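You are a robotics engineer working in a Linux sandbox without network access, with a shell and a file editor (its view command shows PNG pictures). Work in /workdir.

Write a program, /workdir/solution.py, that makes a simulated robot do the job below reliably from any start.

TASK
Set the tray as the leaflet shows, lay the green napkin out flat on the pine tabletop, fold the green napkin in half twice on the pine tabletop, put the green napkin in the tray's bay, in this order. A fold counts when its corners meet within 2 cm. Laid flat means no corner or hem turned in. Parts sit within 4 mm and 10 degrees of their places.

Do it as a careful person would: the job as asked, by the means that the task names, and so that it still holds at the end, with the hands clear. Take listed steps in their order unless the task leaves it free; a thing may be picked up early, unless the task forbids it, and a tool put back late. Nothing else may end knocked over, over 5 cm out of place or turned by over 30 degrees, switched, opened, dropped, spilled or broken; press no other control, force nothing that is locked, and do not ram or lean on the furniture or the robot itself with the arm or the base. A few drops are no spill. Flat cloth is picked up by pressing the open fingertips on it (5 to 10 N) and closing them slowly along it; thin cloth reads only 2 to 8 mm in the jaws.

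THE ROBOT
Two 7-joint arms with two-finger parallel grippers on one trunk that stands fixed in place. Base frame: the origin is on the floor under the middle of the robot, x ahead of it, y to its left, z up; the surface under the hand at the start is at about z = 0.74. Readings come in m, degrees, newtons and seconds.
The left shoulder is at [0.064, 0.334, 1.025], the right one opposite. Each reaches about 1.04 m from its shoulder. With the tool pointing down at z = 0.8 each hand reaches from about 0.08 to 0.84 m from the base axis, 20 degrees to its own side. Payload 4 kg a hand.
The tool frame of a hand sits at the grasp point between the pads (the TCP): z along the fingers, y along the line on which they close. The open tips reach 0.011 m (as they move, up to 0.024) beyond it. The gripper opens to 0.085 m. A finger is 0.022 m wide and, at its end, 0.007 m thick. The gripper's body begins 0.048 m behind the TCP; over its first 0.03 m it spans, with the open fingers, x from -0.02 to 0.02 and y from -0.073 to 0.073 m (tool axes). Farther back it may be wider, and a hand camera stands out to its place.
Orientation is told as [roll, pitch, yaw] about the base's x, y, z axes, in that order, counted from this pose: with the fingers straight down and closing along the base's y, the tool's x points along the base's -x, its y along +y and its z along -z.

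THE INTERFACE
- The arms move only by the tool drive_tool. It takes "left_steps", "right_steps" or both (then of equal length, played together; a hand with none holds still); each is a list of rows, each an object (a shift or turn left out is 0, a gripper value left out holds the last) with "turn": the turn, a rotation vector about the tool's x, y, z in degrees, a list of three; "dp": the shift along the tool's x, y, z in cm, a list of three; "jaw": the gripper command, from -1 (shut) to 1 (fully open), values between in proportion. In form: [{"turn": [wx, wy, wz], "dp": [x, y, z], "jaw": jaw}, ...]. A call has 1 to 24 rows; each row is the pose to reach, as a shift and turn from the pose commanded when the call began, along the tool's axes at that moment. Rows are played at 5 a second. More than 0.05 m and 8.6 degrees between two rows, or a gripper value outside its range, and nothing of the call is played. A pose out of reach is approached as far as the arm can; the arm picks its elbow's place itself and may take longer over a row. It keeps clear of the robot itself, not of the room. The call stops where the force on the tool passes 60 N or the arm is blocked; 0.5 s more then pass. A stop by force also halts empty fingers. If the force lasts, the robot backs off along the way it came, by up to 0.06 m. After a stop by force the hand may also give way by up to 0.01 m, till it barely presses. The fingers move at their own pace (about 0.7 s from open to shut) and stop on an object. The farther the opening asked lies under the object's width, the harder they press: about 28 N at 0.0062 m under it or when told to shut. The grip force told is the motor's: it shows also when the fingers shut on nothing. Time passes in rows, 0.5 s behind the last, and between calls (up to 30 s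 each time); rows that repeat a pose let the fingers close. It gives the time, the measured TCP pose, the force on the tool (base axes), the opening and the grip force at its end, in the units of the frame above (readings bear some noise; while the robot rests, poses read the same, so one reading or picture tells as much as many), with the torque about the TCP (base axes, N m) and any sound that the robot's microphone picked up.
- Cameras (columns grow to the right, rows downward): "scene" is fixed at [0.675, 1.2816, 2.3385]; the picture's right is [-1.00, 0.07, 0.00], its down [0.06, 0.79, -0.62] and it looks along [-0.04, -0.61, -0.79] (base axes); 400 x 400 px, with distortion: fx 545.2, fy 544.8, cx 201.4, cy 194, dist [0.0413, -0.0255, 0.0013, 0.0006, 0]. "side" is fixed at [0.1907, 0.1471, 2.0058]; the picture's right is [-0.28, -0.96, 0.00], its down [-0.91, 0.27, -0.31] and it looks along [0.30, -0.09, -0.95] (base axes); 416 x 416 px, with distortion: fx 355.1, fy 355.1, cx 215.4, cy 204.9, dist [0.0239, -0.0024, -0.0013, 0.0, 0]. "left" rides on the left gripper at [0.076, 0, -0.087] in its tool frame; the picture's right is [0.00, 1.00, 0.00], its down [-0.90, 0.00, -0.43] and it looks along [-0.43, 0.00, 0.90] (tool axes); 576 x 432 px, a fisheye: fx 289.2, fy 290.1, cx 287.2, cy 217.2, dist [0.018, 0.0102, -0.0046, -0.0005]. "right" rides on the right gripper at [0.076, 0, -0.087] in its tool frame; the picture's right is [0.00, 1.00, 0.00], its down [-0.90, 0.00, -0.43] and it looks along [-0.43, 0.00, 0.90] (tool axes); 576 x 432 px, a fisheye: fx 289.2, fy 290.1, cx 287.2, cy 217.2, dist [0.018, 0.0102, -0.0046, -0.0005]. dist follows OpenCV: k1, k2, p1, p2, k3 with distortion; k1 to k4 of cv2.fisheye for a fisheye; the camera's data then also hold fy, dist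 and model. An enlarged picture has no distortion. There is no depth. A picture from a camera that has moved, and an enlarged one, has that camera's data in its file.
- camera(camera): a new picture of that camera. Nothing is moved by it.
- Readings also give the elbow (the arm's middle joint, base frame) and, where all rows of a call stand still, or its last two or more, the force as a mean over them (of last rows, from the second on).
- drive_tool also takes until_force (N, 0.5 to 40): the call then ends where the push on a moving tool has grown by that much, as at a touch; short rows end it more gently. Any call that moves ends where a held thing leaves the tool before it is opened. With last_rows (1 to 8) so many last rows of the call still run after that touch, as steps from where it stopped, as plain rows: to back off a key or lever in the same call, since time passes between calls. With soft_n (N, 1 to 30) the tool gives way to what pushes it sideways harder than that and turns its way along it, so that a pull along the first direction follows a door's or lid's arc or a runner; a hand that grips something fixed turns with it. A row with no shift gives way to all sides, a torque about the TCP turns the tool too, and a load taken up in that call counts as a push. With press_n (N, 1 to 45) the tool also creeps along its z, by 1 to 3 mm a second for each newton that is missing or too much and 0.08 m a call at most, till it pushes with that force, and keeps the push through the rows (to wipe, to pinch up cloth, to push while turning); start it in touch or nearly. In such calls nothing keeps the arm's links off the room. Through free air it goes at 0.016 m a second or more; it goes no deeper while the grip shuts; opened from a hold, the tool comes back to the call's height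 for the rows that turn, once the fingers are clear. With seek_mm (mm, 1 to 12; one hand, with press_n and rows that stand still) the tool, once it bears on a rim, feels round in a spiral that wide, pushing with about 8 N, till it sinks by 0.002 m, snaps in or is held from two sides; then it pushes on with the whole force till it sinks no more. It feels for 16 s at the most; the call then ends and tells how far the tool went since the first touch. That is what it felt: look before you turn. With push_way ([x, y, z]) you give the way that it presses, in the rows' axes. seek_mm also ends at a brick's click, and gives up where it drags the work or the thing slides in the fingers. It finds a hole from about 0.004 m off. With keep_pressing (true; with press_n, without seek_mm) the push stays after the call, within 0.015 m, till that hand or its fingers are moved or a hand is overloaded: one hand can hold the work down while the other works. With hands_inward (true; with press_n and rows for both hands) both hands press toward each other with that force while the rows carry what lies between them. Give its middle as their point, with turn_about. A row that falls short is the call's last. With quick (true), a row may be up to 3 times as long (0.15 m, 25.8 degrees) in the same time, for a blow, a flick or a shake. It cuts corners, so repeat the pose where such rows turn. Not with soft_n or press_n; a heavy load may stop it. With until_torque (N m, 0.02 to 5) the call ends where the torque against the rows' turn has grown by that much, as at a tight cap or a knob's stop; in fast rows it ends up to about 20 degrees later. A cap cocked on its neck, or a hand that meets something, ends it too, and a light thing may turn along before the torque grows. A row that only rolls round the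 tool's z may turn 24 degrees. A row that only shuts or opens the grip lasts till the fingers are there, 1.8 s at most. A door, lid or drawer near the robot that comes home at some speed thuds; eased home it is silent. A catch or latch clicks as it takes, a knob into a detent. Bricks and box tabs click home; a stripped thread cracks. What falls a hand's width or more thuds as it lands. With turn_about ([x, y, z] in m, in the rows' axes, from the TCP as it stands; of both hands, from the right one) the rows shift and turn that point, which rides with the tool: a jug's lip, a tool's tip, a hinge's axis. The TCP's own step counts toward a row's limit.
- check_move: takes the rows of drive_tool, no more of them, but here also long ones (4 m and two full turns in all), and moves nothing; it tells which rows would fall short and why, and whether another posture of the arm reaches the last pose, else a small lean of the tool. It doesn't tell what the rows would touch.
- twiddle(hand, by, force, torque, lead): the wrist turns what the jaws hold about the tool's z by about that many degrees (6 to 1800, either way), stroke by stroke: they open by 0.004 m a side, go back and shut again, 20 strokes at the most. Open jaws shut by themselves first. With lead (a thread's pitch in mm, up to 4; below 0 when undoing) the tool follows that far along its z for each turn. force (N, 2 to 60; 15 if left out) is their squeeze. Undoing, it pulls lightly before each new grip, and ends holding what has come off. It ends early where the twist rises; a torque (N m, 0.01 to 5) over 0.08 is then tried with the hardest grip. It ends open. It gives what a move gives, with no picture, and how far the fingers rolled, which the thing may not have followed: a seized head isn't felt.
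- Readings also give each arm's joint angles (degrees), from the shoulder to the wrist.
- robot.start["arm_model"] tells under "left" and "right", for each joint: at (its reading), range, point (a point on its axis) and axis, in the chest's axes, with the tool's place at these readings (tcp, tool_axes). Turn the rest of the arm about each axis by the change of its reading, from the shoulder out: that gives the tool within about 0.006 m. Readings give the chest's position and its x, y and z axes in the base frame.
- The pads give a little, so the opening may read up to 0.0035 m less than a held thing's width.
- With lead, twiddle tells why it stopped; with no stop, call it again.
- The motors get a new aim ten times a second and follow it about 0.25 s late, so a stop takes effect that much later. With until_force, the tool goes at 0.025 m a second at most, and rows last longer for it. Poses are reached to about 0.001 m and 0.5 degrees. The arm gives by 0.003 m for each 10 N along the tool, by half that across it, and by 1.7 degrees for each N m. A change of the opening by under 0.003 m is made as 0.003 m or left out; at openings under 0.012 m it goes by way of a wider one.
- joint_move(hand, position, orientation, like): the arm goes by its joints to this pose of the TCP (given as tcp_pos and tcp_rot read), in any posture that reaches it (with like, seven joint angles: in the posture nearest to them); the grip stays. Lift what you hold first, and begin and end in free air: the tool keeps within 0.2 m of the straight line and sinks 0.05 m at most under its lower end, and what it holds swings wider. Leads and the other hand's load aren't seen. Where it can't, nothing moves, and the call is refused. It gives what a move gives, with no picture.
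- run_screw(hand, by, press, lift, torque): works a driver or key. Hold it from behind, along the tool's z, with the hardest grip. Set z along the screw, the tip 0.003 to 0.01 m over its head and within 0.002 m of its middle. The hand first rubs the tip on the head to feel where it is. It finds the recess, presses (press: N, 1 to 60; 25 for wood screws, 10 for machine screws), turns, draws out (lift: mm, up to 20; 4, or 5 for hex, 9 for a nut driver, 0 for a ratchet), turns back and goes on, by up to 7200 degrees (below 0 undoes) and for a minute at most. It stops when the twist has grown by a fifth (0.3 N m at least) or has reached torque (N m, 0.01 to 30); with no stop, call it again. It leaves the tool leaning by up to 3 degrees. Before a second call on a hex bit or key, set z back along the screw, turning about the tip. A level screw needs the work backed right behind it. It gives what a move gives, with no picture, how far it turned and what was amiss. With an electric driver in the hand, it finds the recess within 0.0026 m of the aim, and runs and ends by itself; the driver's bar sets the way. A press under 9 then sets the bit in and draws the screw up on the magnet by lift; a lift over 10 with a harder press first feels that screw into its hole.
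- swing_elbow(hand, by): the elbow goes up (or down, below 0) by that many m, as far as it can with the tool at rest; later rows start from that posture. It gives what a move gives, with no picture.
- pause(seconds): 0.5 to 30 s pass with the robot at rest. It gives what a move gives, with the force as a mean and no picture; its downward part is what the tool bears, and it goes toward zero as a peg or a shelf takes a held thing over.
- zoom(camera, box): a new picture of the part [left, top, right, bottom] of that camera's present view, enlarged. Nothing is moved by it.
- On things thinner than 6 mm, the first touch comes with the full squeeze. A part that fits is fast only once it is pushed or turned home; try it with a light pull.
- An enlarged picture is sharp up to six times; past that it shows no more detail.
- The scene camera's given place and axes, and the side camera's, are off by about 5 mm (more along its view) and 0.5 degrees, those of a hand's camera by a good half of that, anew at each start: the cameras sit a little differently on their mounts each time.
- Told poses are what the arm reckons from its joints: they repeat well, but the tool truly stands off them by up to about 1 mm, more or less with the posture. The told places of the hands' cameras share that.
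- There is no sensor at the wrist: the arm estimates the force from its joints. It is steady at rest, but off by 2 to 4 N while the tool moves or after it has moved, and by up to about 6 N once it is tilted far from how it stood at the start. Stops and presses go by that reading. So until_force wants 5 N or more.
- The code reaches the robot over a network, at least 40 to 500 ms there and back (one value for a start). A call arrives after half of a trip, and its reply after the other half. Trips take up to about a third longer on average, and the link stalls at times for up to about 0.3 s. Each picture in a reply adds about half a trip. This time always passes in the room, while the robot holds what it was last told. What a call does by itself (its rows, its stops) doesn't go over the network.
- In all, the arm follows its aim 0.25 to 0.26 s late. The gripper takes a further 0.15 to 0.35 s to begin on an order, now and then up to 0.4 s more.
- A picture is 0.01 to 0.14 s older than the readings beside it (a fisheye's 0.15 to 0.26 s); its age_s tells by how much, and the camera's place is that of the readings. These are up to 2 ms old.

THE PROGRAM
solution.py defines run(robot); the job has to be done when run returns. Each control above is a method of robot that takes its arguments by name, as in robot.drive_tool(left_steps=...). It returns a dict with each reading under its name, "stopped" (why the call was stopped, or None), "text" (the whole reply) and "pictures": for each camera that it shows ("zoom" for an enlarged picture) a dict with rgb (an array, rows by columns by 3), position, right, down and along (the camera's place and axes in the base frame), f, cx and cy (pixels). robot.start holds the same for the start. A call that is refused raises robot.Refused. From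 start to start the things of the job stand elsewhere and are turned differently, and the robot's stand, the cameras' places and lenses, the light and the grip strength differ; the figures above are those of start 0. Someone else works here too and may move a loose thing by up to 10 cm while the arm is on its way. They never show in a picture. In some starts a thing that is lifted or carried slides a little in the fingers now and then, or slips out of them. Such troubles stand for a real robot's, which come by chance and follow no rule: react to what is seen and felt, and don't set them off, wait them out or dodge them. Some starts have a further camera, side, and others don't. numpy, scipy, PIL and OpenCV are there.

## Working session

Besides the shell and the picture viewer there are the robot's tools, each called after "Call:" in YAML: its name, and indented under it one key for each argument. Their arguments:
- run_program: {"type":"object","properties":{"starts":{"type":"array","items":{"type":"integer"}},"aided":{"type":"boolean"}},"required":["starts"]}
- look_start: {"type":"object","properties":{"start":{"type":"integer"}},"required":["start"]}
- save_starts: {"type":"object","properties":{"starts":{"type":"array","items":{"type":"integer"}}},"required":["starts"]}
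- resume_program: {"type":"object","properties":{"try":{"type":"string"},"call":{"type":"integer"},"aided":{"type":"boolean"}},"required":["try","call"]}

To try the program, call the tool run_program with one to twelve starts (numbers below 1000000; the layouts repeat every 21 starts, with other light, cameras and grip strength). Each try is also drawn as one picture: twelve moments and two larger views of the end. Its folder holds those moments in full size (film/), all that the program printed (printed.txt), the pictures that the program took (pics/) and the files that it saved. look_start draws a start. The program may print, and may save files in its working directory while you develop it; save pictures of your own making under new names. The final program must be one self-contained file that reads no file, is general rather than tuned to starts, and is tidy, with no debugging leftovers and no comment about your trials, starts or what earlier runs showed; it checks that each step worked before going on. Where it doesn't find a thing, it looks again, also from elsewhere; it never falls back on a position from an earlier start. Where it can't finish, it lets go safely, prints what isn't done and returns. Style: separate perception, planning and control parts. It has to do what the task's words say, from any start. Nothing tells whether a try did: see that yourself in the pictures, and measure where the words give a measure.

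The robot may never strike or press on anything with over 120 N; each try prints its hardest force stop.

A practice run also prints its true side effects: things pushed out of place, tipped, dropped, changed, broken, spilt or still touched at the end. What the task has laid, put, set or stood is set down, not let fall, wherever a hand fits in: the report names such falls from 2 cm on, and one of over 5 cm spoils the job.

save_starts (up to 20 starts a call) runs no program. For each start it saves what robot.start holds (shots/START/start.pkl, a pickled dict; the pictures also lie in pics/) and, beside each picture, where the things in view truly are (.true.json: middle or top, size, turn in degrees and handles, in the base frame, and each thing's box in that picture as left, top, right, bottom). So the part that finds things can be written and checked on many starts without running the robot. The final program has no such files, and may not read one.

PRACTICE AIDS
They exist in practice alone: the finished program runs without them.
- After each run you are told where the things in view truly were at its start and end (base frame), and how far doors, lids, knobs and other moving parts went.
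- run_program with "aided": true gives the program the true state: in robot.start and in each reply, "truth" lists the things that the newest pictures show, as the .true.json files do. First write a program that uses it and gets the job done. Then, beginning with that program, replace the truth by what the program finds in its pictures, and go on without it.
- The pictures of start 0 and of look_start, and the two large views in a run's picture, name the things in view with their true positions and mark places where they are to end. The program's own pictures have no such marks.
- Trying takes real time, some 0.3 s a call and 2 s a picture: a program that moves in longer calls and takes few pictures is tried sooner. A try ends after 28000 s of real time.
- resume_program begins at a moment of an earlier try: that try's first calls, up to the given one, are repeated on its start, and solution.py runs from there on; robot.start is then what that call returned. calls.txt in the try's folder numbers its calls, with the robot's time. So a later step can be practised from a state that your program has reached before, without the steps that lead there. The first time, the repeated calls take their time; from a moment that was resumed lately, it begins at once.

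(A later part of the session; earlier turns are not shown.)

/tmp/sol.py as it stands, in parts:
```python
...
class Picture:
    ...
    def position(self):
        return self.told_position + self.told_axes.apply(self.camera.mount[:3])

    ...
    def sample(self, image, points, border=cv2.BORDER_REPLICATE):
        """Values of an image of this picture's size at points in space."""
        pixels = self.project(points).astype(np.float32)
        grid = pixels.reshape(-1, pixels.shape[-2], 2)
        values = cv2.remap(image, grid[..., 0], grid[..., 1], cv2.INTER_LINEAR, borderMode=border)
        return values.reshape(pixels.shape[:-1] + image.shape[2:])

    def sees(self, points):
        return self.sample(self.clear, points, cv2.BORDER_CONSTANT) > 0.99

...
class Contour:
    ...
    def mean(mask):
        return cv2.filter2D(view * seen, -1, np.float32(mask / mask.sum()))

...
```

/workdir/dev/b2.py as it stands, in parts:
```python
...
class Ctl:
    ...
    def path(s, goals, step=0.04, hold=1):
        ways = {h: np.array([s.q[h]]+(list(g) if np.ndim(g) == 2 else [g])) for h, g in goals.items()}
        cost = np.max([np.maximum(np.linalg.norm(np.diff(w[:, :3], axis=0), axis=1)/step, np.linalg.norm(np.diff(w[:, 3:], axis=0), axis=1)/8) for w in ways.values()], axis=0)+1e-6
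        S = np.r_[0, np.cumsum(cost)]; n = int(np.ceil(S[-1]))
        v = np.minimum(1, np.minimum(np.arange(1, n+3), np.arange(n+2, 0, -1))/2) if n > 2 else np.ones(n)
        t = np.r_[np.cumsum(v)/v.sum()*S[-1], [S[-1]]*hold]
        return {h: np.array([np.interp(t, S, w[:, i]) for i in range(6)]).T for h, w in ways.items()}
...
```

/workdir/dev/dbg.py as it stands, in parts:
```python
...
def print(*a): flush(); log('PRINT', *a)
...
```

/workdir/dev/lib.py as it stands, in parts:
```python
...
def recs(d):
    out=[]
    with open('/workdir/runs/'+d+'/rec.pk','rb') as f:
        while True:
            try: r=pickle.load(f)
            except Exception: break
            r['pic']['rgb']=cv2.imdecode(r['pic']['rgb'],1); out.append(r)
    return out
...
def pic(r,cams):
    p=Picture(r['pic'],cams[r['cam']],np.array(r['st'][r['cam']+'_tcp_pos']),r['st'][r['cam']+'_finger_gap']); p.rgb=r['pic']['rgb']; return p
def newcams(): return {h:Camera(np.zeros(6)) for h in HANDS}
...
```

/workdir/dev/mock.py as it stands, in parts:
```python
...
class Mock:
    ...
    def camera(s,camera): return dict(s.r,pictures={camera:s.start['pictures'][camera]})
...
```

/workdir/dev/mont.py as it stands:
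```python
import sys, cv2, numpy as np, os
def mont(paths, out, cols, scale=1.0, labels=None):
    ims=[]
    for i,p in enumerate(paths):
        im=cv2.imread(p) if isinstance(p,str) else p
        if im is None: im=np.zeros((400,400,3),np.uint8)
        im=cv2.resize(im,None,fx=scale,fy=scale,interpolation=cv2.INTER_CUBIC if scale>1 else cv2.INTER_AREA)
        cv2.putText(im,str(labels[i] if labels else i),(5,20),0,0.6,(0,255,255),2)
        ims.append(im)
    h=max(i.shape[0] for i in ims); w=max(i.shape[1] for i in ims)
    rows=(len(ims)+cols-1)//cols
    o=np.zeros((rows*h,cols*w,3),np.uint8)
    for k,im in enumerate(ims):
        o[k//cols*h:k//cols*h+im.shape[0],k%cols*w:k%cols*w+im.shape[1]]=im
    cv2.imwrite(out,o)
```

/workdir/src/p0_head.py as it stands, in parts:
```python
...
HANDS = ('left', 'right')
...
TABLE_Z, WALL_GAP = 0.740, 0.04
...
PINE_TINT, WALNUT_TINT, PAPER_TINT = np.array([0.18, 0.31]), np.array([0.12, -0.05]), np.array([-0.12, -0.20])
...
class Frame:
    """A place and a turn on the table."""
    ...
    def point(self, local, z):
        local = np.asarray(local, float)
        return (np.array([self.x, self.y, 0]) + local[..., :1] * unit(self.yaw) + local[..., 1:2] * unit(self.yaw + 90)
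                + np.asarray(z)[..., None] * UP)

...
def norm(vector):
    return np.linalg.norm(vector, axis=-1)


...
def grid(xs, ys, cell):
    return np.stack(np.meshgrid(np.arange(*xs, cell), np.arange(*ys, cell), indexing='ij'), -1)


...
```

```bash
cd /workdir; cat src/r2_bench.py src/r3_tray.py; cat dev/dbg.py dev/cl.py dev/notray.py
```

```text
class Bench:
    """Takes the cameras to where they see things, and keeps what they have shown of the table."""

    def __init__(self, arms):
        self.arms = arms
        self.tray = self.leaflet = self.card_block = self.near_edge = self.right_edge = None
        self.loose, self.filled, self.stray = [], [], None

    def solids(self, but=None):
        """Everything that the hands have to keep clear of."""
        solids = tray_solids(self.tray)
        solids += [solid_of(part) for part in self.loose + [place.part(self.tray) for place in self.filled] if part is not but]
        if self.card_block:
            solids.append(Solid(self.card_block, CARD_BLOCK_HALF, 0, CARD_BLOCK_TOP))
        if self.leaflet:
            solids.append(leaflet_solid(self.leaflet))
        if self.right_edge is not None:
            solids.append(wall_beyond(self.right_edge))
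        return solids

    def travel(self, hand, q, gap):
        """Moves an empty hand round what stands in its way."""
        self.mind_elbow(hand)
        self.arms.move({hand: route(hand, self.arms.pose(hand), q, hand_points(gap), self.solids())}, gap, hold=1)

    def mind_elbow(self, hand):
        near_wall = self.right_edge is not None and self.arms.reading[hand + '_elbow'][1] < self.right_edge + 0.09
        self.arms.raise_elbow(hand, 0.025 if near_wall else 0.07)

    def view(self, hand, points, height, heading=0):
        outline, solids = hand_points(FULL_GAP), self.solids()
        for rise, turn in product((0, 0.05, 0.12), (0, -45, 45)):
            q = view_pose(hand, points, height + rise, heading + turn, lambda q: clearance(hand, q, outline, solids))
            if q is not None:
                return self.travel(hand, q, FULL_GAP)
        raise Trouble(f'the {hand} hand cannot get a view of {np.mean(points, axis=0).round(2)}')

    def park(self, hand):
        self.travel(hand, REST[hand], FULL_GAP)

    def get_bearings(self):
        """Finds the tray, the leaflet and the table's edges, and corrects the seats of both cameras on the tray."""
        for hand in HANDS:
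            self.arms.reseat(hand, REST[hand])
        pictures = [self.locate_tray()]
        beside = self.tray.point((0, -TRAY_HALF[1] - 0.14), TABLE_Z)
        for offset in ((-0.08, 0), (0.18, 0), (0.10, -0.05), (-0.15, -0.05)):
            self.view('right', square(beside + np.r_[offset, 0], 0.14), 0.39)
            pictures.append(self.arms.look('right'))
            self.leaflet = find_leaflet(pictures[-1], self.tray) if offset[0] > 0 else self.leaflet
            edges = self._edges(pictures, beside)
            if self.leaflet and edges:
                break
        else:
            raise Trouble("the leaflet or the table's edges were not found")
        self.near_edge, self.right_edge = edges
        pictures += [self._tray_picture('right', 0.19, 0), self._tray_picture('right', 0.28, -70)]
        self.tray = fit_tray(pictures, self.tray, 0.008, self.arms.camera['right'])[0]
        self.near_edge, self.right_edge = self._edges(pictures[:-2], beside) or edges
        self.park('right')
        self.view('left', square(self.tray.point((0, 0.15), TABLE_Z), 0.2), 0.40)
        pictures = [self.arms.look('left'), self._tray_picture('left', 0.18, -20)]
        fit_tray(pictures, self.tray, 0.008, self.arms.camera['left'], movable=False)
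        self.park('left')

    def locate_tray(self):
        """Looks over the table from above until the tray shows; returns that picture."""
        for x, y in ((0.45, -0.25), (0.55, -0.10), (0.35, -0.10), (0.50, -0.40)):
            self.arms.move({'right': pose([x, y, 1.15], 0, (-15, 0))}, hold=1)
            picture = self.arms.look('right')
            tray = find_tray(picture)
            if tray:
                self.tray = tray
                return picture
        raise Trouble('the tray was not found')

    def check_tray(self, picture):
        """Takes the tray's place anew from a close picture; tells whether it showed where it was thought to be."""
        tray, support = fit_tray([picture], self.tray, 0.006)
        if support > 0.25:
            self.tray = tray
        return support > 0.25

    def inspect(self, centre, half, height):
        """Looks at a level square; notes and returns the parts that stand there, and in the tray if one has strayed."""
        points = square(centre, half + 0.02, 0.06)
        self.view('right', points, height)
        picture = self.arms.zoom('right', points)
        found = [part for part in spot_all(picture, centre, half) if self._on_table(part)]
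        if self.stray:
            seated = [place.part(self.tray) for place in self.filled if (place.kind, self.stray) != (CUP, CANDLE)]
            found += [part for part in spot_in_tray(picture, self.stray, centre, half, self.tray) if apart(part, seated + found)]
        self.loose = found + [part for part in self.loose if apart(part, found)]
        self.card_block = next((Frame(*part.foot[:2], part.yaw) for part in found if abs(part.foot[2] - CARD_FOOT) < 0.001), self.card_block)
        return found

    def missing(self):
        """The kinds of those parts that are neither set nor known to stand anywhere."""
        return set(Counter(place.kind for place in LEAFLET_STEPS[len(self.filled):]) - Counter(part.kind for part in self.loose))

    def search(self):
        """Inspects the table square by square, beginning beside the tray, until no part is missing. A second round
        looks from other places."""
        for xs, ys, height in (((0.12, 0.30, 0.48), (0.17, 0.41), 0.37), ((0.09, 0.21, 0.39, 0.53), (0.11, 0.29, 0.47, 0.65), 0.32)):
            for y in ys:
                for x in xs:
                    if not self.missing():
                        return
                    with suppress(Trouble):
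                        self.inspect(np.array([self.near_edge + x, self.right_edge + y, TABLE_Z]), height * 0.38, height)

    def _on_table(self, part):
        """Whether a find is a part, rather than a print on the leaflet or something in the tray seen at a wrong height."""
        return leaflet_solid(self.leaflet).beside(part.foot) > 0.005 and floor_at(self.tray.local(part.foot), part.kind) == TABLE_Z

    def _tray_picture(self, hand, height, heading):
        points = self.tray.point((0.115, 0), TRAY_TOP) + box((0.075, 0.125), [0])
        self.view(hand, points, height, heading)
        return self.arms.zoom(hand, points)

    @staticmethod
    def _edges(pictures, origin):
        reaches = [[reach for picture in pictures if (reach := table_edge(picture, origin, outward, half))]
                   for outward, half in ((180, 0.13), (-90, 0.2))]
        return all(reaches) and (origin[0] - np.median(reaches[0]), origin[1] - np.median(reaches[1]))


class TrayJob:
    """Sets the parts into the tray with the right hand, in the leaflet's order."""

    def __init__(self, bench):
        self.bench, self.arms = bench, bench.arms
        self.place = self.grasp = self.held = self.goal_yaw = None

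    def run(self):
        for self.place in LEAFLET_STEPS:
            setbacks = 0
            for _ in range(8):
                try:
                    if self.fill():
                        break
                except Trouble:
                    setbacks += 1
                    if setbacks > 2:
                        raise
                    if self.recover():
                        break
            else:
                raise Trouble(f'the {self.place.kind.name} could not be set')
            self.bench.filled.append(self.place)
            self.bench.stray = None

    def fill(self):
        """One attempt to fetch a part and seat it; tells whether it sits."""
        self.held = None
        part, tray = self.sight(self.place.kind), self.bench.tray
        self.grasp = plan_grasp(part, self.place.part(tray), self.bench.solids(but=part))
        if self.grasp is None:
            raise Trouble(f'the hand has no room to take the {part.kind.name}')
        self.goal_yaw = part.yaw + self.grasp.turn - tray.yaw
        part = self.approach(part)
        if part is None:
            return False
        if not (self.pick(part) and self.carry() and self.seat()):
            return self.recover()
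        self.withdraw(self.grasp.loose_gap)
        return self.verify()

    def recover(self):
        """Sets down what is still between the fingers and looks for a part that has left them; tells whether it is in its seat."""
        arms, bench = self.arms, self.bench
        spot = np.r_[arms.pose('right')[:2], TABLE_Z]
        if self.held and arms.grips('right') and arms.gap('right') > 0.0003:
            arms.shift(['right'], min(0, TABLE_Z - self.carried().foot[2]) * UP, step=0.005, until_force=6)
        self.withdraw(min(arms.gap('right') + 0.006, FULL_GAP) if arms.gap('right') > 0.0003 else 0.0)
        if not self.held:
            return False
        bench.stray = self.place.kind
        if self.verify():
            return True
        bench.inspect(spot, 0.135, 0.37)
        return False

    def sight(self, kind):
        """A loose part of a kind, as a close look from above shows it: one that has strayed onto the tray, else the nearest."""
        bench = self.bench
        for _ in range(4):
            bench.search()
            if not any(part.kind is kind for part in bench.loose):
                raise Trouble(f'no {kind.name} was found standing on the table')
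            guess = min((part for part in bench.loose if part.kind is kind), key=lambda part: (part.foot[2] < BAY_Z, part.foot[0]))
            found = [part for part in bench.inspect(guess.foot, 0.075, 0.20) if part.kind is kind]
            part = next((part for part in found if not apart(part, [guess])), None)
            if part and kind.grooves:
                picture = self.arms.zoom('right', square(part.foot, 0.04, 0.04))
                fitted = fit_standing(picture, part, 0.003)
                return self.renew(part, replace(fitted, axes=yaw_axes(pumpkin_turn(picture, fitted))))
            if part:
                return part
            bench.loose = [part for part in bench.loose if part is not guess]
            bench.inspect(guess.foot, 0.135, 0.37)
        raise Trouble(f'the {kind.name} did not show in a close look')

    def renew(self, old, new):
        self.bench.loose[self.bench.loose.index(old)] = new
        return new

    def approach(self, part):
        """Brings the open hand over a part; returns the part as seen from there, or None if it is no longer there."""
        over = shifted(self.grasp.pose(part), (part.kind.height - part.kind.grip + 0.035) * UP)
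        self.bench.travel('right', shifted(over, 0.04 * UP), FULL_GAP)
        self.bench.mind_elbow('right')
        self.arms.move({'right': over}, hold=1)
        seen = fit_standing(self.arms.zoom('right', square(part.foot, 0.04, 0.07)), part, 0.005)
        if seen.support < 0.55 or norm(seen.foot - part.foot) > 0.005 or abs(wrap(seen.yaw - part.yaw)) > 5:
            self.arms.shift(['right'], 0.04 * UP)
            return None
        return self.renew(part, seen)

    def pick(self, part):
        """Takes hold of a part; tells whether the fingers shut on it."""
        arms, q = self.arms, self.grasp.pose(part)
        arms.wait(['right'], 2, self.grasp.open_gap)
        arms.move({'right': [shifted(q, 0.8 * (arms.pose('right') - q)[2] * UP), q]}, step=0.005, hold=1, until_force=10)
        if not arms.stopped():
            arms.shut(['right'])
        if not self.holds():
            return False
        self.bench.loose.remove(part)
        self.held = in_hand(part, arms.pose('right'))
        self.held.foot[1] = 0
        return True

    def holds(self):
        arms, gap = self.arms, self.arms.gap('right')
        return arms.grips('right') and gap > 0.0003 and abs(gap - self.grasp.width) < 0.004 and not arms.lost()

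    def carried(self):
        return in_room(self.held, self.arms.pose('right'))

    def over_seat(self, height, nudge=(0, 0)):
        """The pose that has the held part's foot at a height over its seat."""
        goal = self.place.part(self.bench.tray, self.goal_yaw)
        return pose_for(self.held, replace(goal, foot=np.r_[goal.foot[:2] + nudge, height]), self.grasp.heading + self.grasp.turn)

    def carry(self):
        """Brings the held part over its seat and takes aim; tells whether it is still held."""
        arms, bench = self.arms, self.bench
        for _ in range(2):
            way = low_route(arms.pose('right'), self.over_seat(self.place.rim + HEADROOM), hand_points(self.grasp.width), self.held,
                            bench.solids(), (bench.near_edge, bench.right_edge))
            arms.move({'right': way[0]}, step=0.01)
            if self.holds():
                arms.move({'right': way[1:]}, step=0.02, hold=1)
            if not self.holds() or self.aim(0.002):
                return self.holds()
            arms.shift(['right'], 0.08 * UP)
            bench.locate_tray()
        raise Trouble('the tray does not show under the hand')

    def aim(self, leeway):
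        """Measures the tray and the held part in one picture, so that the camera's errors cancel; tells whether the tray showed."""
        part = self.carried()
        picture = self.arms.zoom('right', square(part.foot, 0.06, part.kind.height))
        seen = fit_held(picture, part)
        if seen.support > 0.55 and norm(seen.foot - part.foot) < leeway:
            self.held = in_hand(seen, self.arms.pose('right'))
        return self.bench.check_tray(picture)

    def seat(self):
        """Lowers the held part until it stands in its seat; tells whether it is still held.

        A part that bears too early is on the rim or has slid down in the fingers. Setting it on the rim on purpose
        tells its true height, and a picture taken there tells how far it is from its seat.
        """
        place = self.place
        if self.touch(0, (0, 0)):
            return self.holds()
        for _ in range(2):
            self.touch(place.rim - place.floor + 0.004, (-0.005, 0))
            self.held = in_hand(replace(self.carried(), foot=np.r_[self.carried().foot[:2], place.rim]), self.arms.pose('right'))
            self.aim(0.004)
            for nudge in ((0, 0), (7, 0), (-7, 0), (0, 10), (0, -10), (14, 0), (-14, 0)):
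                if self.touch(0.004, np.array(nudge) * 1e-4):
                    return self.holds()
        raise Trouble(f'the {place.kind.name} does not go into its seat')

    def touch(self, rise, nudge):
        """Raises the held part, moves it over its seat and lowers it until it bears; tells whether it got past the rim."""
        arms = self.arms
        height = self.carried().foot[2] + rise
        arms.move({'right': [shifted(arms.pose('right'), rise * UP), self.over_seat(height, nudge)]}, step=0.012, hold=1)
        if self.holds():
            arms.move({'right': self.over_seat(self.place.floor - 0.008, nudge)}, step=0.005, until_force=6)
        return not self.holds() or self.carried().foot[2] < self.place.rim - 0.003

    def withdraw(self, gap):
        """Opens the fingers and raises them over the parts."""
        self.arms.wait(['right'], 3, gap)
        q = self.arms.pose('right')
        self.arms.move({'right': [shifted(q, 0.02 * UP), shifted(q, max(0.03, TABLE_Z + 0.14 - q[2]) * UP)]}, gap, step=0.025)

    def verify(self):
        """Looks at the seat from above; a part that is there but does not sit right counts as loose again."""
        place = self.place
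        points = square(place.part(self.bench.tray).foot, 0.05, place.kind.height)
        self.bench.view('right', points, 0.18)
        picture = self.arms.zoom('right', points)
        self.bench.check_tray(picture)
        part, sits = fit_seated(picture, place, self.bench.tray)
        self.bench.loose = [other for other in self.bench.loose if apart(other, [part])]
        if not sits:
            self.bench.stray = place.kind
            self.bench.loose += [part] * bool(part.support > 0.5)
        return sits

# ---------------- development harness ----------------
import pickle, os, re, traceback, time
np.set_printoptions(precision=4, suppress=True, linewidth=200, legacy='1.25')
LOG = open('log.txt', 'a')
def log(*a): LOG.write(' '.join(str(x) for x in a)+'\n'); LOG.flush()
def mm(a, k=0): return np.round(np.array(a)*1000, k).tolist() if k else np.round(np.array(a)*1000).astype(int).tolist()
def startno():
    m = re.search(r'start(\d+)', os.getcwd()); return int(m.group(1)) if m else -1
class Spy:
    def __init__(s, robot): s.r = robot; s.tag = ''; s.truth = robot.start.get('truth', []); s.start = robot.start; s.Refused = robot.Refused; s.last = robot.start; s.f = open('rec.pk', 'wb'); s.n = 0; s.k = -1; s.arms = None; s.ymin = 0
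    def __getattr__(s, name):
        def call(**kw):
            s.n += 1
            try: r = getattr(s.r, name)(**kw)
            except s.Refused as e: log('  REFUSED', s.n, s.tag, name, str(e)[:150]); raise
            if name in ('camera', 'zoom'):
                s.truth = r.get('truth', []); pic = dict(next(iter(r['pictures'].values()))); pic['rgb'] = cv2.imencode('.png', pic['rgb'])[1]; s.k += 1
                pickle.dump(dict(tag=s.tag, cam=kw['camera'], pic=pic, truth=s.truth, n=s.n, st={k: v for k, v in s.last.items() if k not in ('pictures', 'truth')},
                                 mount={h: (c.mount.copy(), c.table_tint) for h, c in s.arms.camera.items()}), s.f); s.f.flush()
            else:
                s.last = r
                if r.get('stopped') and not kw.get('until_force') and not kw.get('press_n'): log('  stop', s.n, s.tag, r['stopped'][:70], *([np.round(r[h+'_joint angles']) for h in HANDS]+[r[h+'_elbow'] for h in HANDS]+[r[h+'_tcp_pos'] for h in HANDS] if 'held' not in r['stopped'] else []))
                s.ymin = min(s.ymin, r['right_elbow'][1])
                if name == 'swing_elbow': note('E%d' % (1000*norm(r[kw['hand']+'_elbow']-elbow_of(kw['hand'], s.arms.pose(kw['hand'])))))
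            return r
        return call
    def things(s, name): return [o for o in s.truth if o['name'] == name]
def short(k): return k.name.split()[-2][:4]+k.name.split()[-1][:3]
def hook(cls, name, after=None, before=None, tag=None):
    f = getattr(cls, name)
    def g(self, *a, **k):
        old = SPY.tag
        if tag: SPY.tag = tag(self, *a) if callable(tag) else tag
        b = before(self, *a) if before else None
        r = f(self, *a, **k)
        if after:
            try: after(self, r, b, *a)
            except Exception: log('hook', name, traceback.format_exc()[-200:])
        SPY.tag = old
        return r
    setattr(cls, name, g)
def tdiff(part):
    os_ = SPY.things(part.kind.name)
    if not os_: return None
    o = min(os_, key=lambda o: norm(np.array(o['centre'][:2])-part.foot[:2]))
    return mm(part.foot-np.r_[o['centre'][:2], o['foot_top_z'][0]])+([round(wrap(part.yaw-o['yaw']-90))] if part.kind is CARD or part.kind.grooves else [])+(['tilt', o['tilt']] if o['tilt'] > 2 else [])
LINE = []
def note(*a): LINE.append(' '.join(str(x) for x in a))
def flush(): log(*LINE); LINE.clear()
tj = lambda t: (lambda s, *a: t+' '+short(s.place.kind))
hook(Bench, 'get_bearings', lambda s, r, b: log('start', startno(), 'tray', mm([s.tray.x, s.tray.y]), round(s.tray.yaw, 1), 'leaf', mm(s.tray.local([s.leaflet.x, s.leaflet.y])), 'edges', mm([s.near_edge-s.tray.x, s.right_edge-s.tray.y]), *[mm(c.mount) for c in s.arms.camera.values()]), tag='cal')
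hook(Bench, 'search', lambda s, r, b: SPY.k > b and note('search%d' % (SPY.k-b), ','.join(short(p.kind)[:5]+'%d' % (p.support*10) for p in s.loose)), lambda s: SPY.k, tag='search')
hook(Bench, 'check_tray', lambda s, r, b, p: note('T', mm(s.tray.point((.13, 0), 0)-b.point((.13, 0), 0), 1)[:2], round(s.tray.yaw, 1)) if r else note('NOTRAY'), lambda s, p: s.tray)
hook(TrayJob, 'fill', lambda s, r, b: (note('OK' if r else 'FAIL', 't%d' % SPY.last['time'], 'n%d' % SPY.n), flush()), lambda s: note(short(s.place.kind), 'k%d' % (SPY.k+1)))
hook(TrayJob, 'sight', lambda s, r, b, k: note('look', round(r.support, 2), tdiff(r)), tag=tj('look'))
hook(TrayJob, 'approach', lambda s, r, b, p: note('g%d/%d/%d' % (s.grasp.heading, s.grasp.pitch, s.grasp.turn), *(('pre', round(r.support, 2), mm(r.foot-p.foot)[:2]) if r else ('MOVED', tdiff(p)))), tag=tj('pre'))
hook(TrayJob, 'pick', lambda s, r, b, p: note('gap', s.arms.gap('right'), '' if r else 'MISS '+s.arms.stopped()[:60]), tag=tj('pick'))
hook(TrayJob, 'aim', lambda s, r, b, l: note('aim', mm(s.carried().foot-b.foot, 1)[:2], round(s.carried().yaw-b.yaw, 1), round(s.held.support, 2), tdiff(s.carried())), lambda s, l: s.carried(), tag=tj('aim'))
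hook(TrayJob, 'touch', lambda s, r, b, *a: note('z%.1f' % (1000*(s.carried().foot[2]-s.place.floor))))
hook(TrayJob, 'verify', lambda s, r, b: note('set', tdiff(s.place.part(s.bench.tray))), tag=tj('set'))
_fs = fit_seated
def fit_seated(picture, place, tray):
    p, ok = _fs(picture, place, tray); note('seen', round(p.support, 2), mm(p.foot-place.part(tray).foot)[:2], round(wrap(p.yaw-tray.yaw))); return p, ok
_ai = Arms.__init__
def _init(self, robot): _ai(self, robot); SPY.arms = self
Arms.__init__ = _init
_run = run
def print(*a): flush(); log('PRINT', *a)
def run(robot):
    global SPY
    SPY = Spy(robot)
    try: _run(SPY)
    except Exception: flush(); log(traceback.format_exc()[-600:])
    log('end t', SPY.last['time'], 'cpu', round(time.process_time()), 'elbow y', SPY.ymin)
def _lost(s):
    if s.held is None: return
    old = SPY.tag; SPY.tag = 'lost'; k = s.place.kind; b = s.carried().foot; O = [s.bench.tray.x, s.bench.tray.y, TABLE_Z]
    T = [o for o in SPY.r.camera(camera='scene').get('truth', []) if o['name'] == k.name]; SPY.n += 1; SPY.tag = old
    note('LOST at', mm(b-O), 'gap', s.arms.gap('right'), [(mm(np.array(o['centre'])-O), o['tilt']) for o in T])
hook(TrayJob, 'recover', None, _lost, tag=tj('lost'))
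_lr = low_route
def low_route(start, goal, outline, held, solids, edges):
    t = time.process_time(); w = _lr(start, goal, outline, held, solids, edges); z = np.array([in_room(held, q).foot[2] for q in w])-TABLE_Z
    note('h%d/%d/%d' % (z[0]*1000, z.mean()*1000, z.max()*1000)); return w
_T = Trouble.__init__
def _ti(s, *a): note('TROUBLE', *a); _T(s, *a)
Trouble.__init__ = _ti
def dump(bench, **k):
    a = bench.arms; kinds = lambda p: (p.kind.name, p.foot, p.axes, p.support)
    fr = lambda f: f and (f.x, f.y, f.yaw)
    pickle.dump(dict(frames=[fr(f) for f in (bench.tray, bench.leaflet, bench.card_block)], edges=(bench.near_edge, bench.right_edge), loose=[kinds(p) for p in bench.loose], filled=len(bench.filled),
                     cams={h: (c.mount, c.table_tint) for h, c in a.camera.items()}, heading=a.heading, **k), open('state_%d.pk' % SPY.n, 'wb'))
hook(TrayJob, 'fill', None, lambda s: dump(s.bench))

# ---- cloth harness ----
def tnap():
    o = SPY.things('green napkin'); return np.array(o[0]['own_corners']) if o else None
def spread(C): return mm(max(norm(a-b) for a in C for b in C))
def peek(s, tag):
    old = SPY.tag; SPY.tag = tag; s.arms.look('left'); SPY.tag = old; return tnap()
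def _surv(s, r, b, *a):
    h = s.sheet; C = tnap(); O = np.array([s.edge, 0, NAPKIN_Z])
    note('| S', mm([h.frame.x-s.edge, h.frame.y]), round(h.frame.yaw, 1), mm(2*h.half), 'rag', mm(h.ragged()), 'ov', mm([s.edge-h.corner(-1, k)[0] for k in (1, -1)]))
hook(NapkinJob, 'survey', _surv, tag='survey')
hook(NapkinJob, 'take_hem', lambda s, r, b, *a: note('hem', mm([s.arms.gap(h) for h in HANDS], 1), '' if r else 'MISS'), tag='hem')
def _far(s, r, b, hand, guess, ahead, leeway):
    C = tnap()
    if r is None: note('NOCORNER')
    else: note('cnr', mm(r[0]-s.edge), *[str(mm((r-c)[:2])).replace(' ', '') for c in (C if C is not None else []) if norm(c-r) < 0.03 and (C[:, 1].max()-C[:, 1].min() > 0.2)])
hook(NapkinJob, 'close_look', _far, tag=lambda s, h, g, a, l: 'near' if a > 0 else 'hem')
for nm in ('lay_flat', 'first_fold', 'second_fold', 'put_in_bay'):
    def _aft(s, r, b, nm=nm):
        C = tnap()
        if C is not None:
            if nm == 'first_fold': note('ERR1', mm(C[3]-C[0]), mm(C[2]-C[1]))
            if nm == 'second_fold': note('ERR2', spread(C), mm((C-C.mean(0))[:, :2]))
            if nm == 'put_in_bay': note('END', spread(C), mm((C-C.mean(0))[:, :2]), mm(s.bench.tray.local(s.sheet.middle)-BAY_CENTRE), mm(2*s.sheet.half), SPY.things('green napkin')[0].get('top_z'))
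        note('t%d' % SPY.last['time'], 'n%d' % SPY.n); flush()
    hook(NapkinJob, nm, _aft, lambda s, nm=nm: note(nm, 'k%d' % (SPY.k+1)), tag=nm)
for nm in ('lay_flat', 'first_fold', 'second_fold', 'put_in_bay'):
    hook(NapkinJob, nm, None, lambda s, nm=nm: dump(s.bench, step=nm, sheet=s.sheet and ((s.sheet.frame.x, s.sheet.frame.y, s.sheet.frame.yaw), s.sheet.half, s.sheet.outline)))
hook(NapkinJob, 'release', None, lambda s, g: note('J', *np.round(SPY.last['right_joint angles']).astype(int)[[2, 4, 5]]))
TrayJob.run = lambda s: s.bench.filled.extend(LEAFLET_STEPS)
```

```bash
cd /workdir; cat dev/lib.py dev/t24.py dev/t22.py dev/t25.py dev/t21.py dev/sum.sh; ls runs | sed 's/_start.*//' | uniq -c | tail -20
```

```text
import glob,json,pickle,sys,os
sys.path.insert(0,'/workdir/dev')
for _f in sorted(glob.glob('/workdir/src/[pq]*.py')): exec(compile(open(_f).read(),_f,'exec'))
from mont import mont
np.set_printoptions(precision=4, suppress=True, linewidth=200, legacy='1.25')
def loadpic(f):
    d=json.load(open(f[:-4]+'.json')); d['rgb']=cv2.imread(f)[:,:,::-1].copy(); return d
def mm(a,k=0): return np.round(np.array(a)*1000,k).tolist() if k else np.round(np.array(a)*1000).astype(int).tolist()
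def bgr(im): return np.clip(im[...,::-1],0,255).astype(np.uint8).copy()
def show(ims,cols,labels=None): mont(ims,'/workdir/dev/a.png',cols,labels=labels)
def recs(d):
    out=[]
    with open('/workdir/runs/'+d+'/rec.pk','rb') as f:
        while True:
            try: r=pickle.load(f)
            except Exception: break
            r['pic']['rgb']=cv2.imdecode(r['pic']['rgb'],1); out.append(r)
    return out
def rs(im,w): return cv2.resize(im,None,fx=w/im.shape[1],fy=w/im.shape[1],interpolation=cv2.INTER_AREA if w<im.shape[1] else cv2.INTER_CUBIC)
def pic(r,cams):
    p=Picture(r['pic'],cams[r['cam']],np.array(r['st'][r['cam']+'_tcp_pos']),r['st'][r['cam']+'_finger_gap']); p.rgb=r['pic']['rgb']; return p
def newcams(): return {h:Camera(np.zeros(6)) for h in HANDS}
def draw(p,contours=(),reach=0.002,k=1,mask=True):
    im=bgr(p.rgb)
    if mask: im[p.clear==0]=im[p.clear==0]*[1,1,0.6]+[40,0,0]
    im=cv2.resize(im,None,fx=k,fy=k,interpolation=cv2.INTER_CUBIC)
    for c in contours:
        o,f,s=c.trace(reach)
        for u,oo,ff,ss in zip(p.project(c.points),o,f,s):
            if ss: cv2.circle(im,tuple(np.round(((u+.5)*k-.5)*8).astype(int).tolist()),8,(0,255,0) if ff>.25 and abs(oo)<.0008 else (0,0,255),-1,cv2.LINE_AA,3)
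    return im
def ttray(r):
    for o in r['truth']:
        if o['name']=="tray's bay": return Frame(o['top'][0]+.061,o['top'][1],0)
KINDS={k.name:k for k in (CUP,CANDLE,CARD,WHITE_PUMPKIN,ORANGE_PUMPKIN,SALT,PEPPER)}
ABB={k.name.split()[-2][:4]+k.name.split()[-1][:3]:k for k in KINDS.values()}
def calib(R):
    C=newcams(); ps=[pic(r,C) for r in R[:6]]; g,sup=fit_tray(ps,ttray(R[0]),0.008,C['right']); ps=[pic(r,C) for r in R[:6]+[r for r in R if r['tag'].startswith('aim')][:1]]; g,sup=fit_tray(ps,g,0.003,C['right']); return C,g
def truth_part(r,kind,near=None):
    os_=[o for o in r['truth'] if o['name']==kind.name]
    if not os_: return None
    if near is None:
        d=r['pic']; A=np.c_[d['right'],d['down'],d['along']]
        def off(o): l=(np.array(o['centre'])-d['position'])@A; return norm(l[:2]/l[2]*d['f']+[d['cx']-288,d['cy']-288])+1000*l[2]
        o=min(os_,key=off)
    else: o=min(os_,key=lambda o:norm(np.array(o['centre'][:2])-near[:2]))
    return Part(kind,np.r_[o['centre'][:2],o['foot_top_z'][0]],yaw_axes(o['yaw']+90),o['tilt'])
STARTS=(0,2,5,8,11,12,13,16)
def pic2(r):
    m,t=r['mount'][r['cam']]; return pic(r,{r['cam']:Camera(m,t)})
def oldrecs(d):
    R=pickle.load(open(f'/workdir/runs/{d}/rec.pkl','rb')); C=newcams(); out=[]
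    for tag,cam,pc,cor,st in sorted(R,key=lambda r:r[0][:4] not in ('flat','bay')):
        p=pic(dict(pic=pc,cam=cam,st=st),C); p.tag=tag; p.cam=cam; p.truth=cor; p.st=st; out.append(p)
    return out
from lib import *
import re
for d in sorted(glob.glob('/workdir/runs/03[34]_*')):
    d=os.path.basename(d); R=recs(d); e=int(open('/workdir/runs/'+d+'/log.txt').readline().split('[')[1].split(',')[0])/1000-.225
    S=[r for r in R if r['tag']=='survey']
    if not S: continue
    r=S[min(2,len(S)-1)] if '213' not in d else S[0]; p=pic2(r); C=[np.array(o['own_corners']) for o in r['truth'] if 'own_corners' in o][0]; c=np.r_[C.mean(0)[:2],NAPKIN_Z]
    g=Frame(*c[:2],0).point(grid((-.1,.1),(-.1,.1),.002),NAPKIN_Z); t=p.sample(p.tint,g).reshape(-1,2); o=np.argsort(t[:,0]); n=len(o)
    q=lambda a,b: (t[o[int(a*n):int(b*n)]].mean(0)*100).round().astype(int).tolist()
    g=Frame(e-.05,.33,0).point(grid((-.03,.01),(-.2,.25),.002),NAPKIN_Z); b=ndimage.gaussian_filter(p.sample(p.tint,g),(1,1,0))[p.sees(g)]; b=b[np.argsort(b@GREENNESS)[-200:]]
    g=Frame(e+.2,c[1]+.24,0).point(grid((-.1,.1),(0,.03),.002),NAPKIN_Z); tb=np.median(p.sample(p.tint,g).reshape(-1,2),0)
    print(d[1:3],d[9:],'tt',(r['mount']['left'][1]*100).round(),(r['mount']['right'][1]*100).round(),'table',(tb*100).round(),'dark',q(0,.15),'mid',q(.4,.6),'cream',q(.85,1),'bg',(b.mean(0)*100).round())
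from lib import *
# compare find_napkin on recorded survey pictures with the true corners
out=[]
for d in sum([sorted(glob.glob('/workdir/runs/'+g)) for g in sys.argv[1].split(',')],[]):
    d=os.path.basename(d); R=recs(d); L=open('/workdir/runs/'+d+'/log.txt').readline()
    if 'mount' not in R[0]: continue
    e=int(L.split('[')[1].split(',')[0])/1000-.225; row=[]
    for i,r in enumerate(R):
        if r['tag']!='survey': continue
        C=[np.array(o['own_corners']) for o in r['truth'] if 'own_corners' in o]
        if not C: continue
        p=pic2(r); C=C[0]; c=np.r_[C.mean(0)[:2],NAPKIN_Z]
        s=find_napkin(p,c,.355,e)
        row.append('%dx%d/%d'%(*(2000*s.half),1000*s.ragged()))
    if row: print(d,' '.join(row))
from lib import *
ims=[];lab=[]
for d in sys.argv[1:]:
    R=recs(d); e=int(open('/workdir/runs/'+d+'/log.txt').readline().split('[')[1].split(',')[0])/1000-.225
    for k,r in enumerate(R):
        if r['tag']!='hem': continue
        p=pic2(r); im=bgr(p.rgb); C=[np.array(o['own_corners']) for o in r['truth'] if 'own_corners' in o][0]
        c=min(C,key=lambda c:norm(c-r['st'][r['cam']+'_tcp_pos'])); s=find_napkin(p,np.r_[c[:2],NAPKIN_Z],.09,e)
        if s:
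            print(d,k,r['cam'],s.frame.yaw,mm(s.corner(-1,SIDE[r['cam']])-c))
            for u in p.project(np.c_[s.outline,np.full(len(s.outline),NAPKIN_Z)]): cv2.circle(im,tuple(np.round(u).astype(int).tolist()),0,(0,0,255))
        for u in p.project(C): cv2.circle(im,tuple(np.round(u).astype(int).tolist()),3,(255,0,0))
        if r['cam']=='right': ims.append(rs(im,440)); lab.append(f'{d[9:]} {k}')
show(ims,3,lab)
from lib import *
ims=[];lab=[]
for a in sys.argv[1:]:
    d,ks=a.split(':'); R=recs(d); e=int(open('/workdir/runs/'+d+'/log.txt').readline().split('[')[1].split(',')[0])/1000-.225
    for k in map(int,ks.split(',')):
        r=R[k]; p=pic2(r); im=bgr(p.rgb); C=[np.array(o['own_corners']) for o in r['truth'] if 'own_corners' in o][0]
        c=np.r_[C.mean(0)[:2],NAPKIN_Z]; s=find_napkin(p,c,.355,e)
        if s:
            print(d,k,mm(s.middle[:2]),s.frame.yaw,mm(2*s.half),mm(s.ragged()))
            for u in p.project(np.c_[s.outline,np.full(len(s.outline),NAPKIN_Z)])[::3]: cv2.circle(im,tuple(np.round(u).astype(int).tolist()),0,(0,0,255))
        for u in p.project(C): cv2.circle(im,tuple(np.round(u).astype(int).tolist()),3,(255,0,0))
        ims.append(im[:330,90:490] if r['tag']=='survey' else rs(im,400)); lab.append(f'{d[9:]} {k}')
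show(ims,3,lab)
#!/bin/bash
# sum.sh NNN : short summary of a batch
cd /workdir; for d in runs/$1_*; do f=$d/log.txt
echo "${d#runs/} L$(( ${d##*start} % 21 )) ok$(grep -c ' OK t' $f) $(grep -ho 'ERR1 [^t]*' $f | sed 's/, /,/g')$(grep -ho 'ERR2 [0-9]*' $f) $(grep -ho 'END [0-9]*' $f) S$(grep -o '| S' $f | wc -l) $(grep -h '^end' $f | cut -d' ' -f3)"
grep -h -o -E "^[a-z]+ k[0-9]+.*(MOVED|MISS|LOST).*|NOCORNER|NOTRAY|PRINT.*|.*Error.*|REFUSED.*|stop .*" $f | grep -v 'held thing left the tool; the comm$' | grep -v 'held thing left the tool; the comman$' | sed -E 's/ (search|look) .* g-?[0-9]+\// g../; s/, /,/g' | cut -c1-${2:-170} | sed 's/^/     /'
done
      8 015
      1 016
      5 017
      6 018
      6 019
      6 020
      6 021
      6 022
      6 023
      6 024
     10 025
     12 026
      8 027
     12 028
      2 029
     12 030
      3 031
      5 032
     12 033
     12 034
```

```bash
cd /workdir/dev; cat > t26.py <<'E'
from lib import *
def new(self):
    below = Frame(*self.position[:2], 0).point(grid((-0.25, 0.25), (-0.35, 0.35), 0.004), TABLE_Z)
    seen = self.sees(below)
    tints, shades = self.sample(self.tint+self.camera.table_tint, below)[seen], self.sample(self.shade, below)[seen]
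    tints = tints[shades > np.percentile(shades, 40)]
    tint = PINE_TINT
    for spread in (0.14, 0.09, 0.06, 0.04, 0.03):
        tint = np.median(np.vstack([tints[norm(tints - tint) < spread], tint]), axis=0)
    return tint, np.mean(norm(tints-tint)<.04)
for d in sorted(glob.glob('/workdir/runs/03[34]_*')):
    d=os.path.basename(d); R=recs(d); row=[]
    for h in HANDS:
        r=[r for r in R if r['cam']==h][0]; p=pic(r,newcams()); t,s=new(p)
        row+=[(p.camera.table_tint*100).round(),(t*100).round(),round(s,2)]
    print(d,*row)
E
python t26.py; python t24.py
```

```text
033_start214 [19. 33.] [19. 33.] 0.34 [18. 31.] [18. 31.] 0.58
033_start215 [16. 26.] [16. 26.] 0.26 [16. 27.] [16. 26.] 0.34
033_start216 [19. 30.] [19. 30.] 0.34 [16. 30.] [16. 30.] 0.44
033_start222 [19. 22.] [19. 22.] 0.47 [15. 27.] [15. 27.] 0.47
033_start223 [15. 30.] [15. 30.] 0.31 [16. 31.] [15. 30.] 0.42
033_start224 [19. 28.] [19. 28.] 0.44 [22. 30.] [21. 30.] 0.36
033_start225 [18. 26.] [18. 26.] 0.39 [20. 30.] [20. 29.] 0.51
033_start226 [22. 32.] [22. 32.] 0.39 [20. 33.] [20. 32.] 0.43
033_start227 [21. 32.] [21. 32.] 0.3 [19. 30.] [18. 29.] 0.46
033_start228 [13. 33.] [13. 33.] 0.29 [17. 30.] [17. 29.] 0.35
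033_start229 [21. 27.] [20. 27.] 0.41 [20. 28.] [19. 27.] 0.43
033_start230 [14. 29.] [14. 29.] 0.34 [15. 32.] [15. 32.] 0.38
034_start213 [25. 26.] [10. 21.] 0.26 [14. 27.] [13. 27.] 0.34
034_start214 [19. 33.] [19. 33.] 0.34 [17. 32.] [17. 32.] 0.57
034_start215 [16. 26.] [16. 26.] 0.27 [16. 27.] [16. 26.] 0.34
034_start217 [15. 24.] [15. 24.] 0.33 [19. 29.] [18. 29.] 0.39
034_start218 [18. 31.] [18. 30.] 0.38 [22. 33.] [21. 33.] 0.41
034_start223 [16. 29.] [16. 29.] 0.33 [16. 31.] [15. 30.] 0.43
034_start225 [18. 26.] [18. 26.] 0.39 [20. 30.] [20. 29.] 0.51
034_start226 [22. 32.] [22. 32.] 0.4 [20. 33.] [20. 32.] 0.43
034_start227 [21. 32.] [21. 32.] 0.3 [19. 30.] [18. 30.] 0.46
034_start228 [13. 33.] [13. 33.] 0.3 [16. 31.] [16. 30.] 0.36
034_start229 [19. 28.] [19. 28.] 0.4 [20. 28.] [19. 27.] 0.43
034_start230 [16. 28.] [16. 28.] 0.34 [15. 32.] [15. 32.] 0.38
33 214 tt [19. 33.] [18. 31.] table [-0. -0.] dark [-31, 11] mid [-14, -9] cream [-10, -14] bg [-19. -32.]
33 216 tt [19. 30.] [16. 30.] table [1. 1.] dark [-32, 15] mid [-13, -8] cream [-9, -13] bg [-13. -27.]
33 222 tt [19. 22.] [15. 27.] table [ -5. -14.] dark [-30, 10] mid [-13, -9] cream [-10, -13] bg [-18. -29.]
33 224 tt [19. 28.] [22. 30.] table [ 2. -1.] dark [-28, 8] mid [-12, -11] cream [-8, -15] bg [-15. -29.]
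33 226 tt [22. 32.] [20. 33.] table [-1.  2.] dark [-31, 13] mid [-15, -8] cream [-11, -13] bg [-15. -28.]
34 213 tt [25. 26.] [14. 27.] table [-17.  -4.] dark [-49, 5] mid [-32, -13] cream [-26, -15] bg [-36. -30.]
34 214 tt [19. 33.] [17. 32.] table [-0. -0.] dark [-31, 11] mid [-14, -9] cream [-10, -14] bg [-19. -32.]
34 215 tt [16. 26.] [16. 27.] table [ 2. -1.] dark [-30, 10] mid [-13, -10] cream [-9, -14] bg [-17. -32.]
34 217 tt [15. 24.] [19. 29.] table [-2.  1.] dark [-35, 15] mid [-16, -7] cream [-12, -11] bg [-20. -28.]
34 218 tt [18. 31.] [22. 33.] table [  0. -10.] dark [-30, 9] mid [-12, -11] cream [-9, -17] bg [ -9. -21.]
34 223 tt [16. 29.] [16. 31.] table [ 0. -1.] dark [-32, 13] mid [-14, -9] cream [-10, -12] bg [-15.  -8.]
34 226 tt [22. 32.] [20. 33.] table [-1.  2.] dark [-32, 14] mid [-15, -8] cream [-11, -13] bg [-17. -31.]
34 227 tt [21. 32.] [19. 30.] table [-0. -0.] dark [-32, 12] mid [-15, -10] cream [-11, -15] bg [ -6. -19.]
34 228 tt [13. 33.] [16. 31.] table [ 3. -1.] dark [-30, 14] mid [-12, -9] cream [-8, -13] bg [-13. -23.]
34 229 tt [19. 28.] [20. 28.] table [0. 1.] dark [-33, 12] mid [-14, -9] cream [-10, -14] bg [-17. -29.]
34 230 tt [16. 28.] [15. 32.] table [-1.  1.] dark [-34, 13] mid [-15, -8] cream [-11, -13] bg [-16. -23.]
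```

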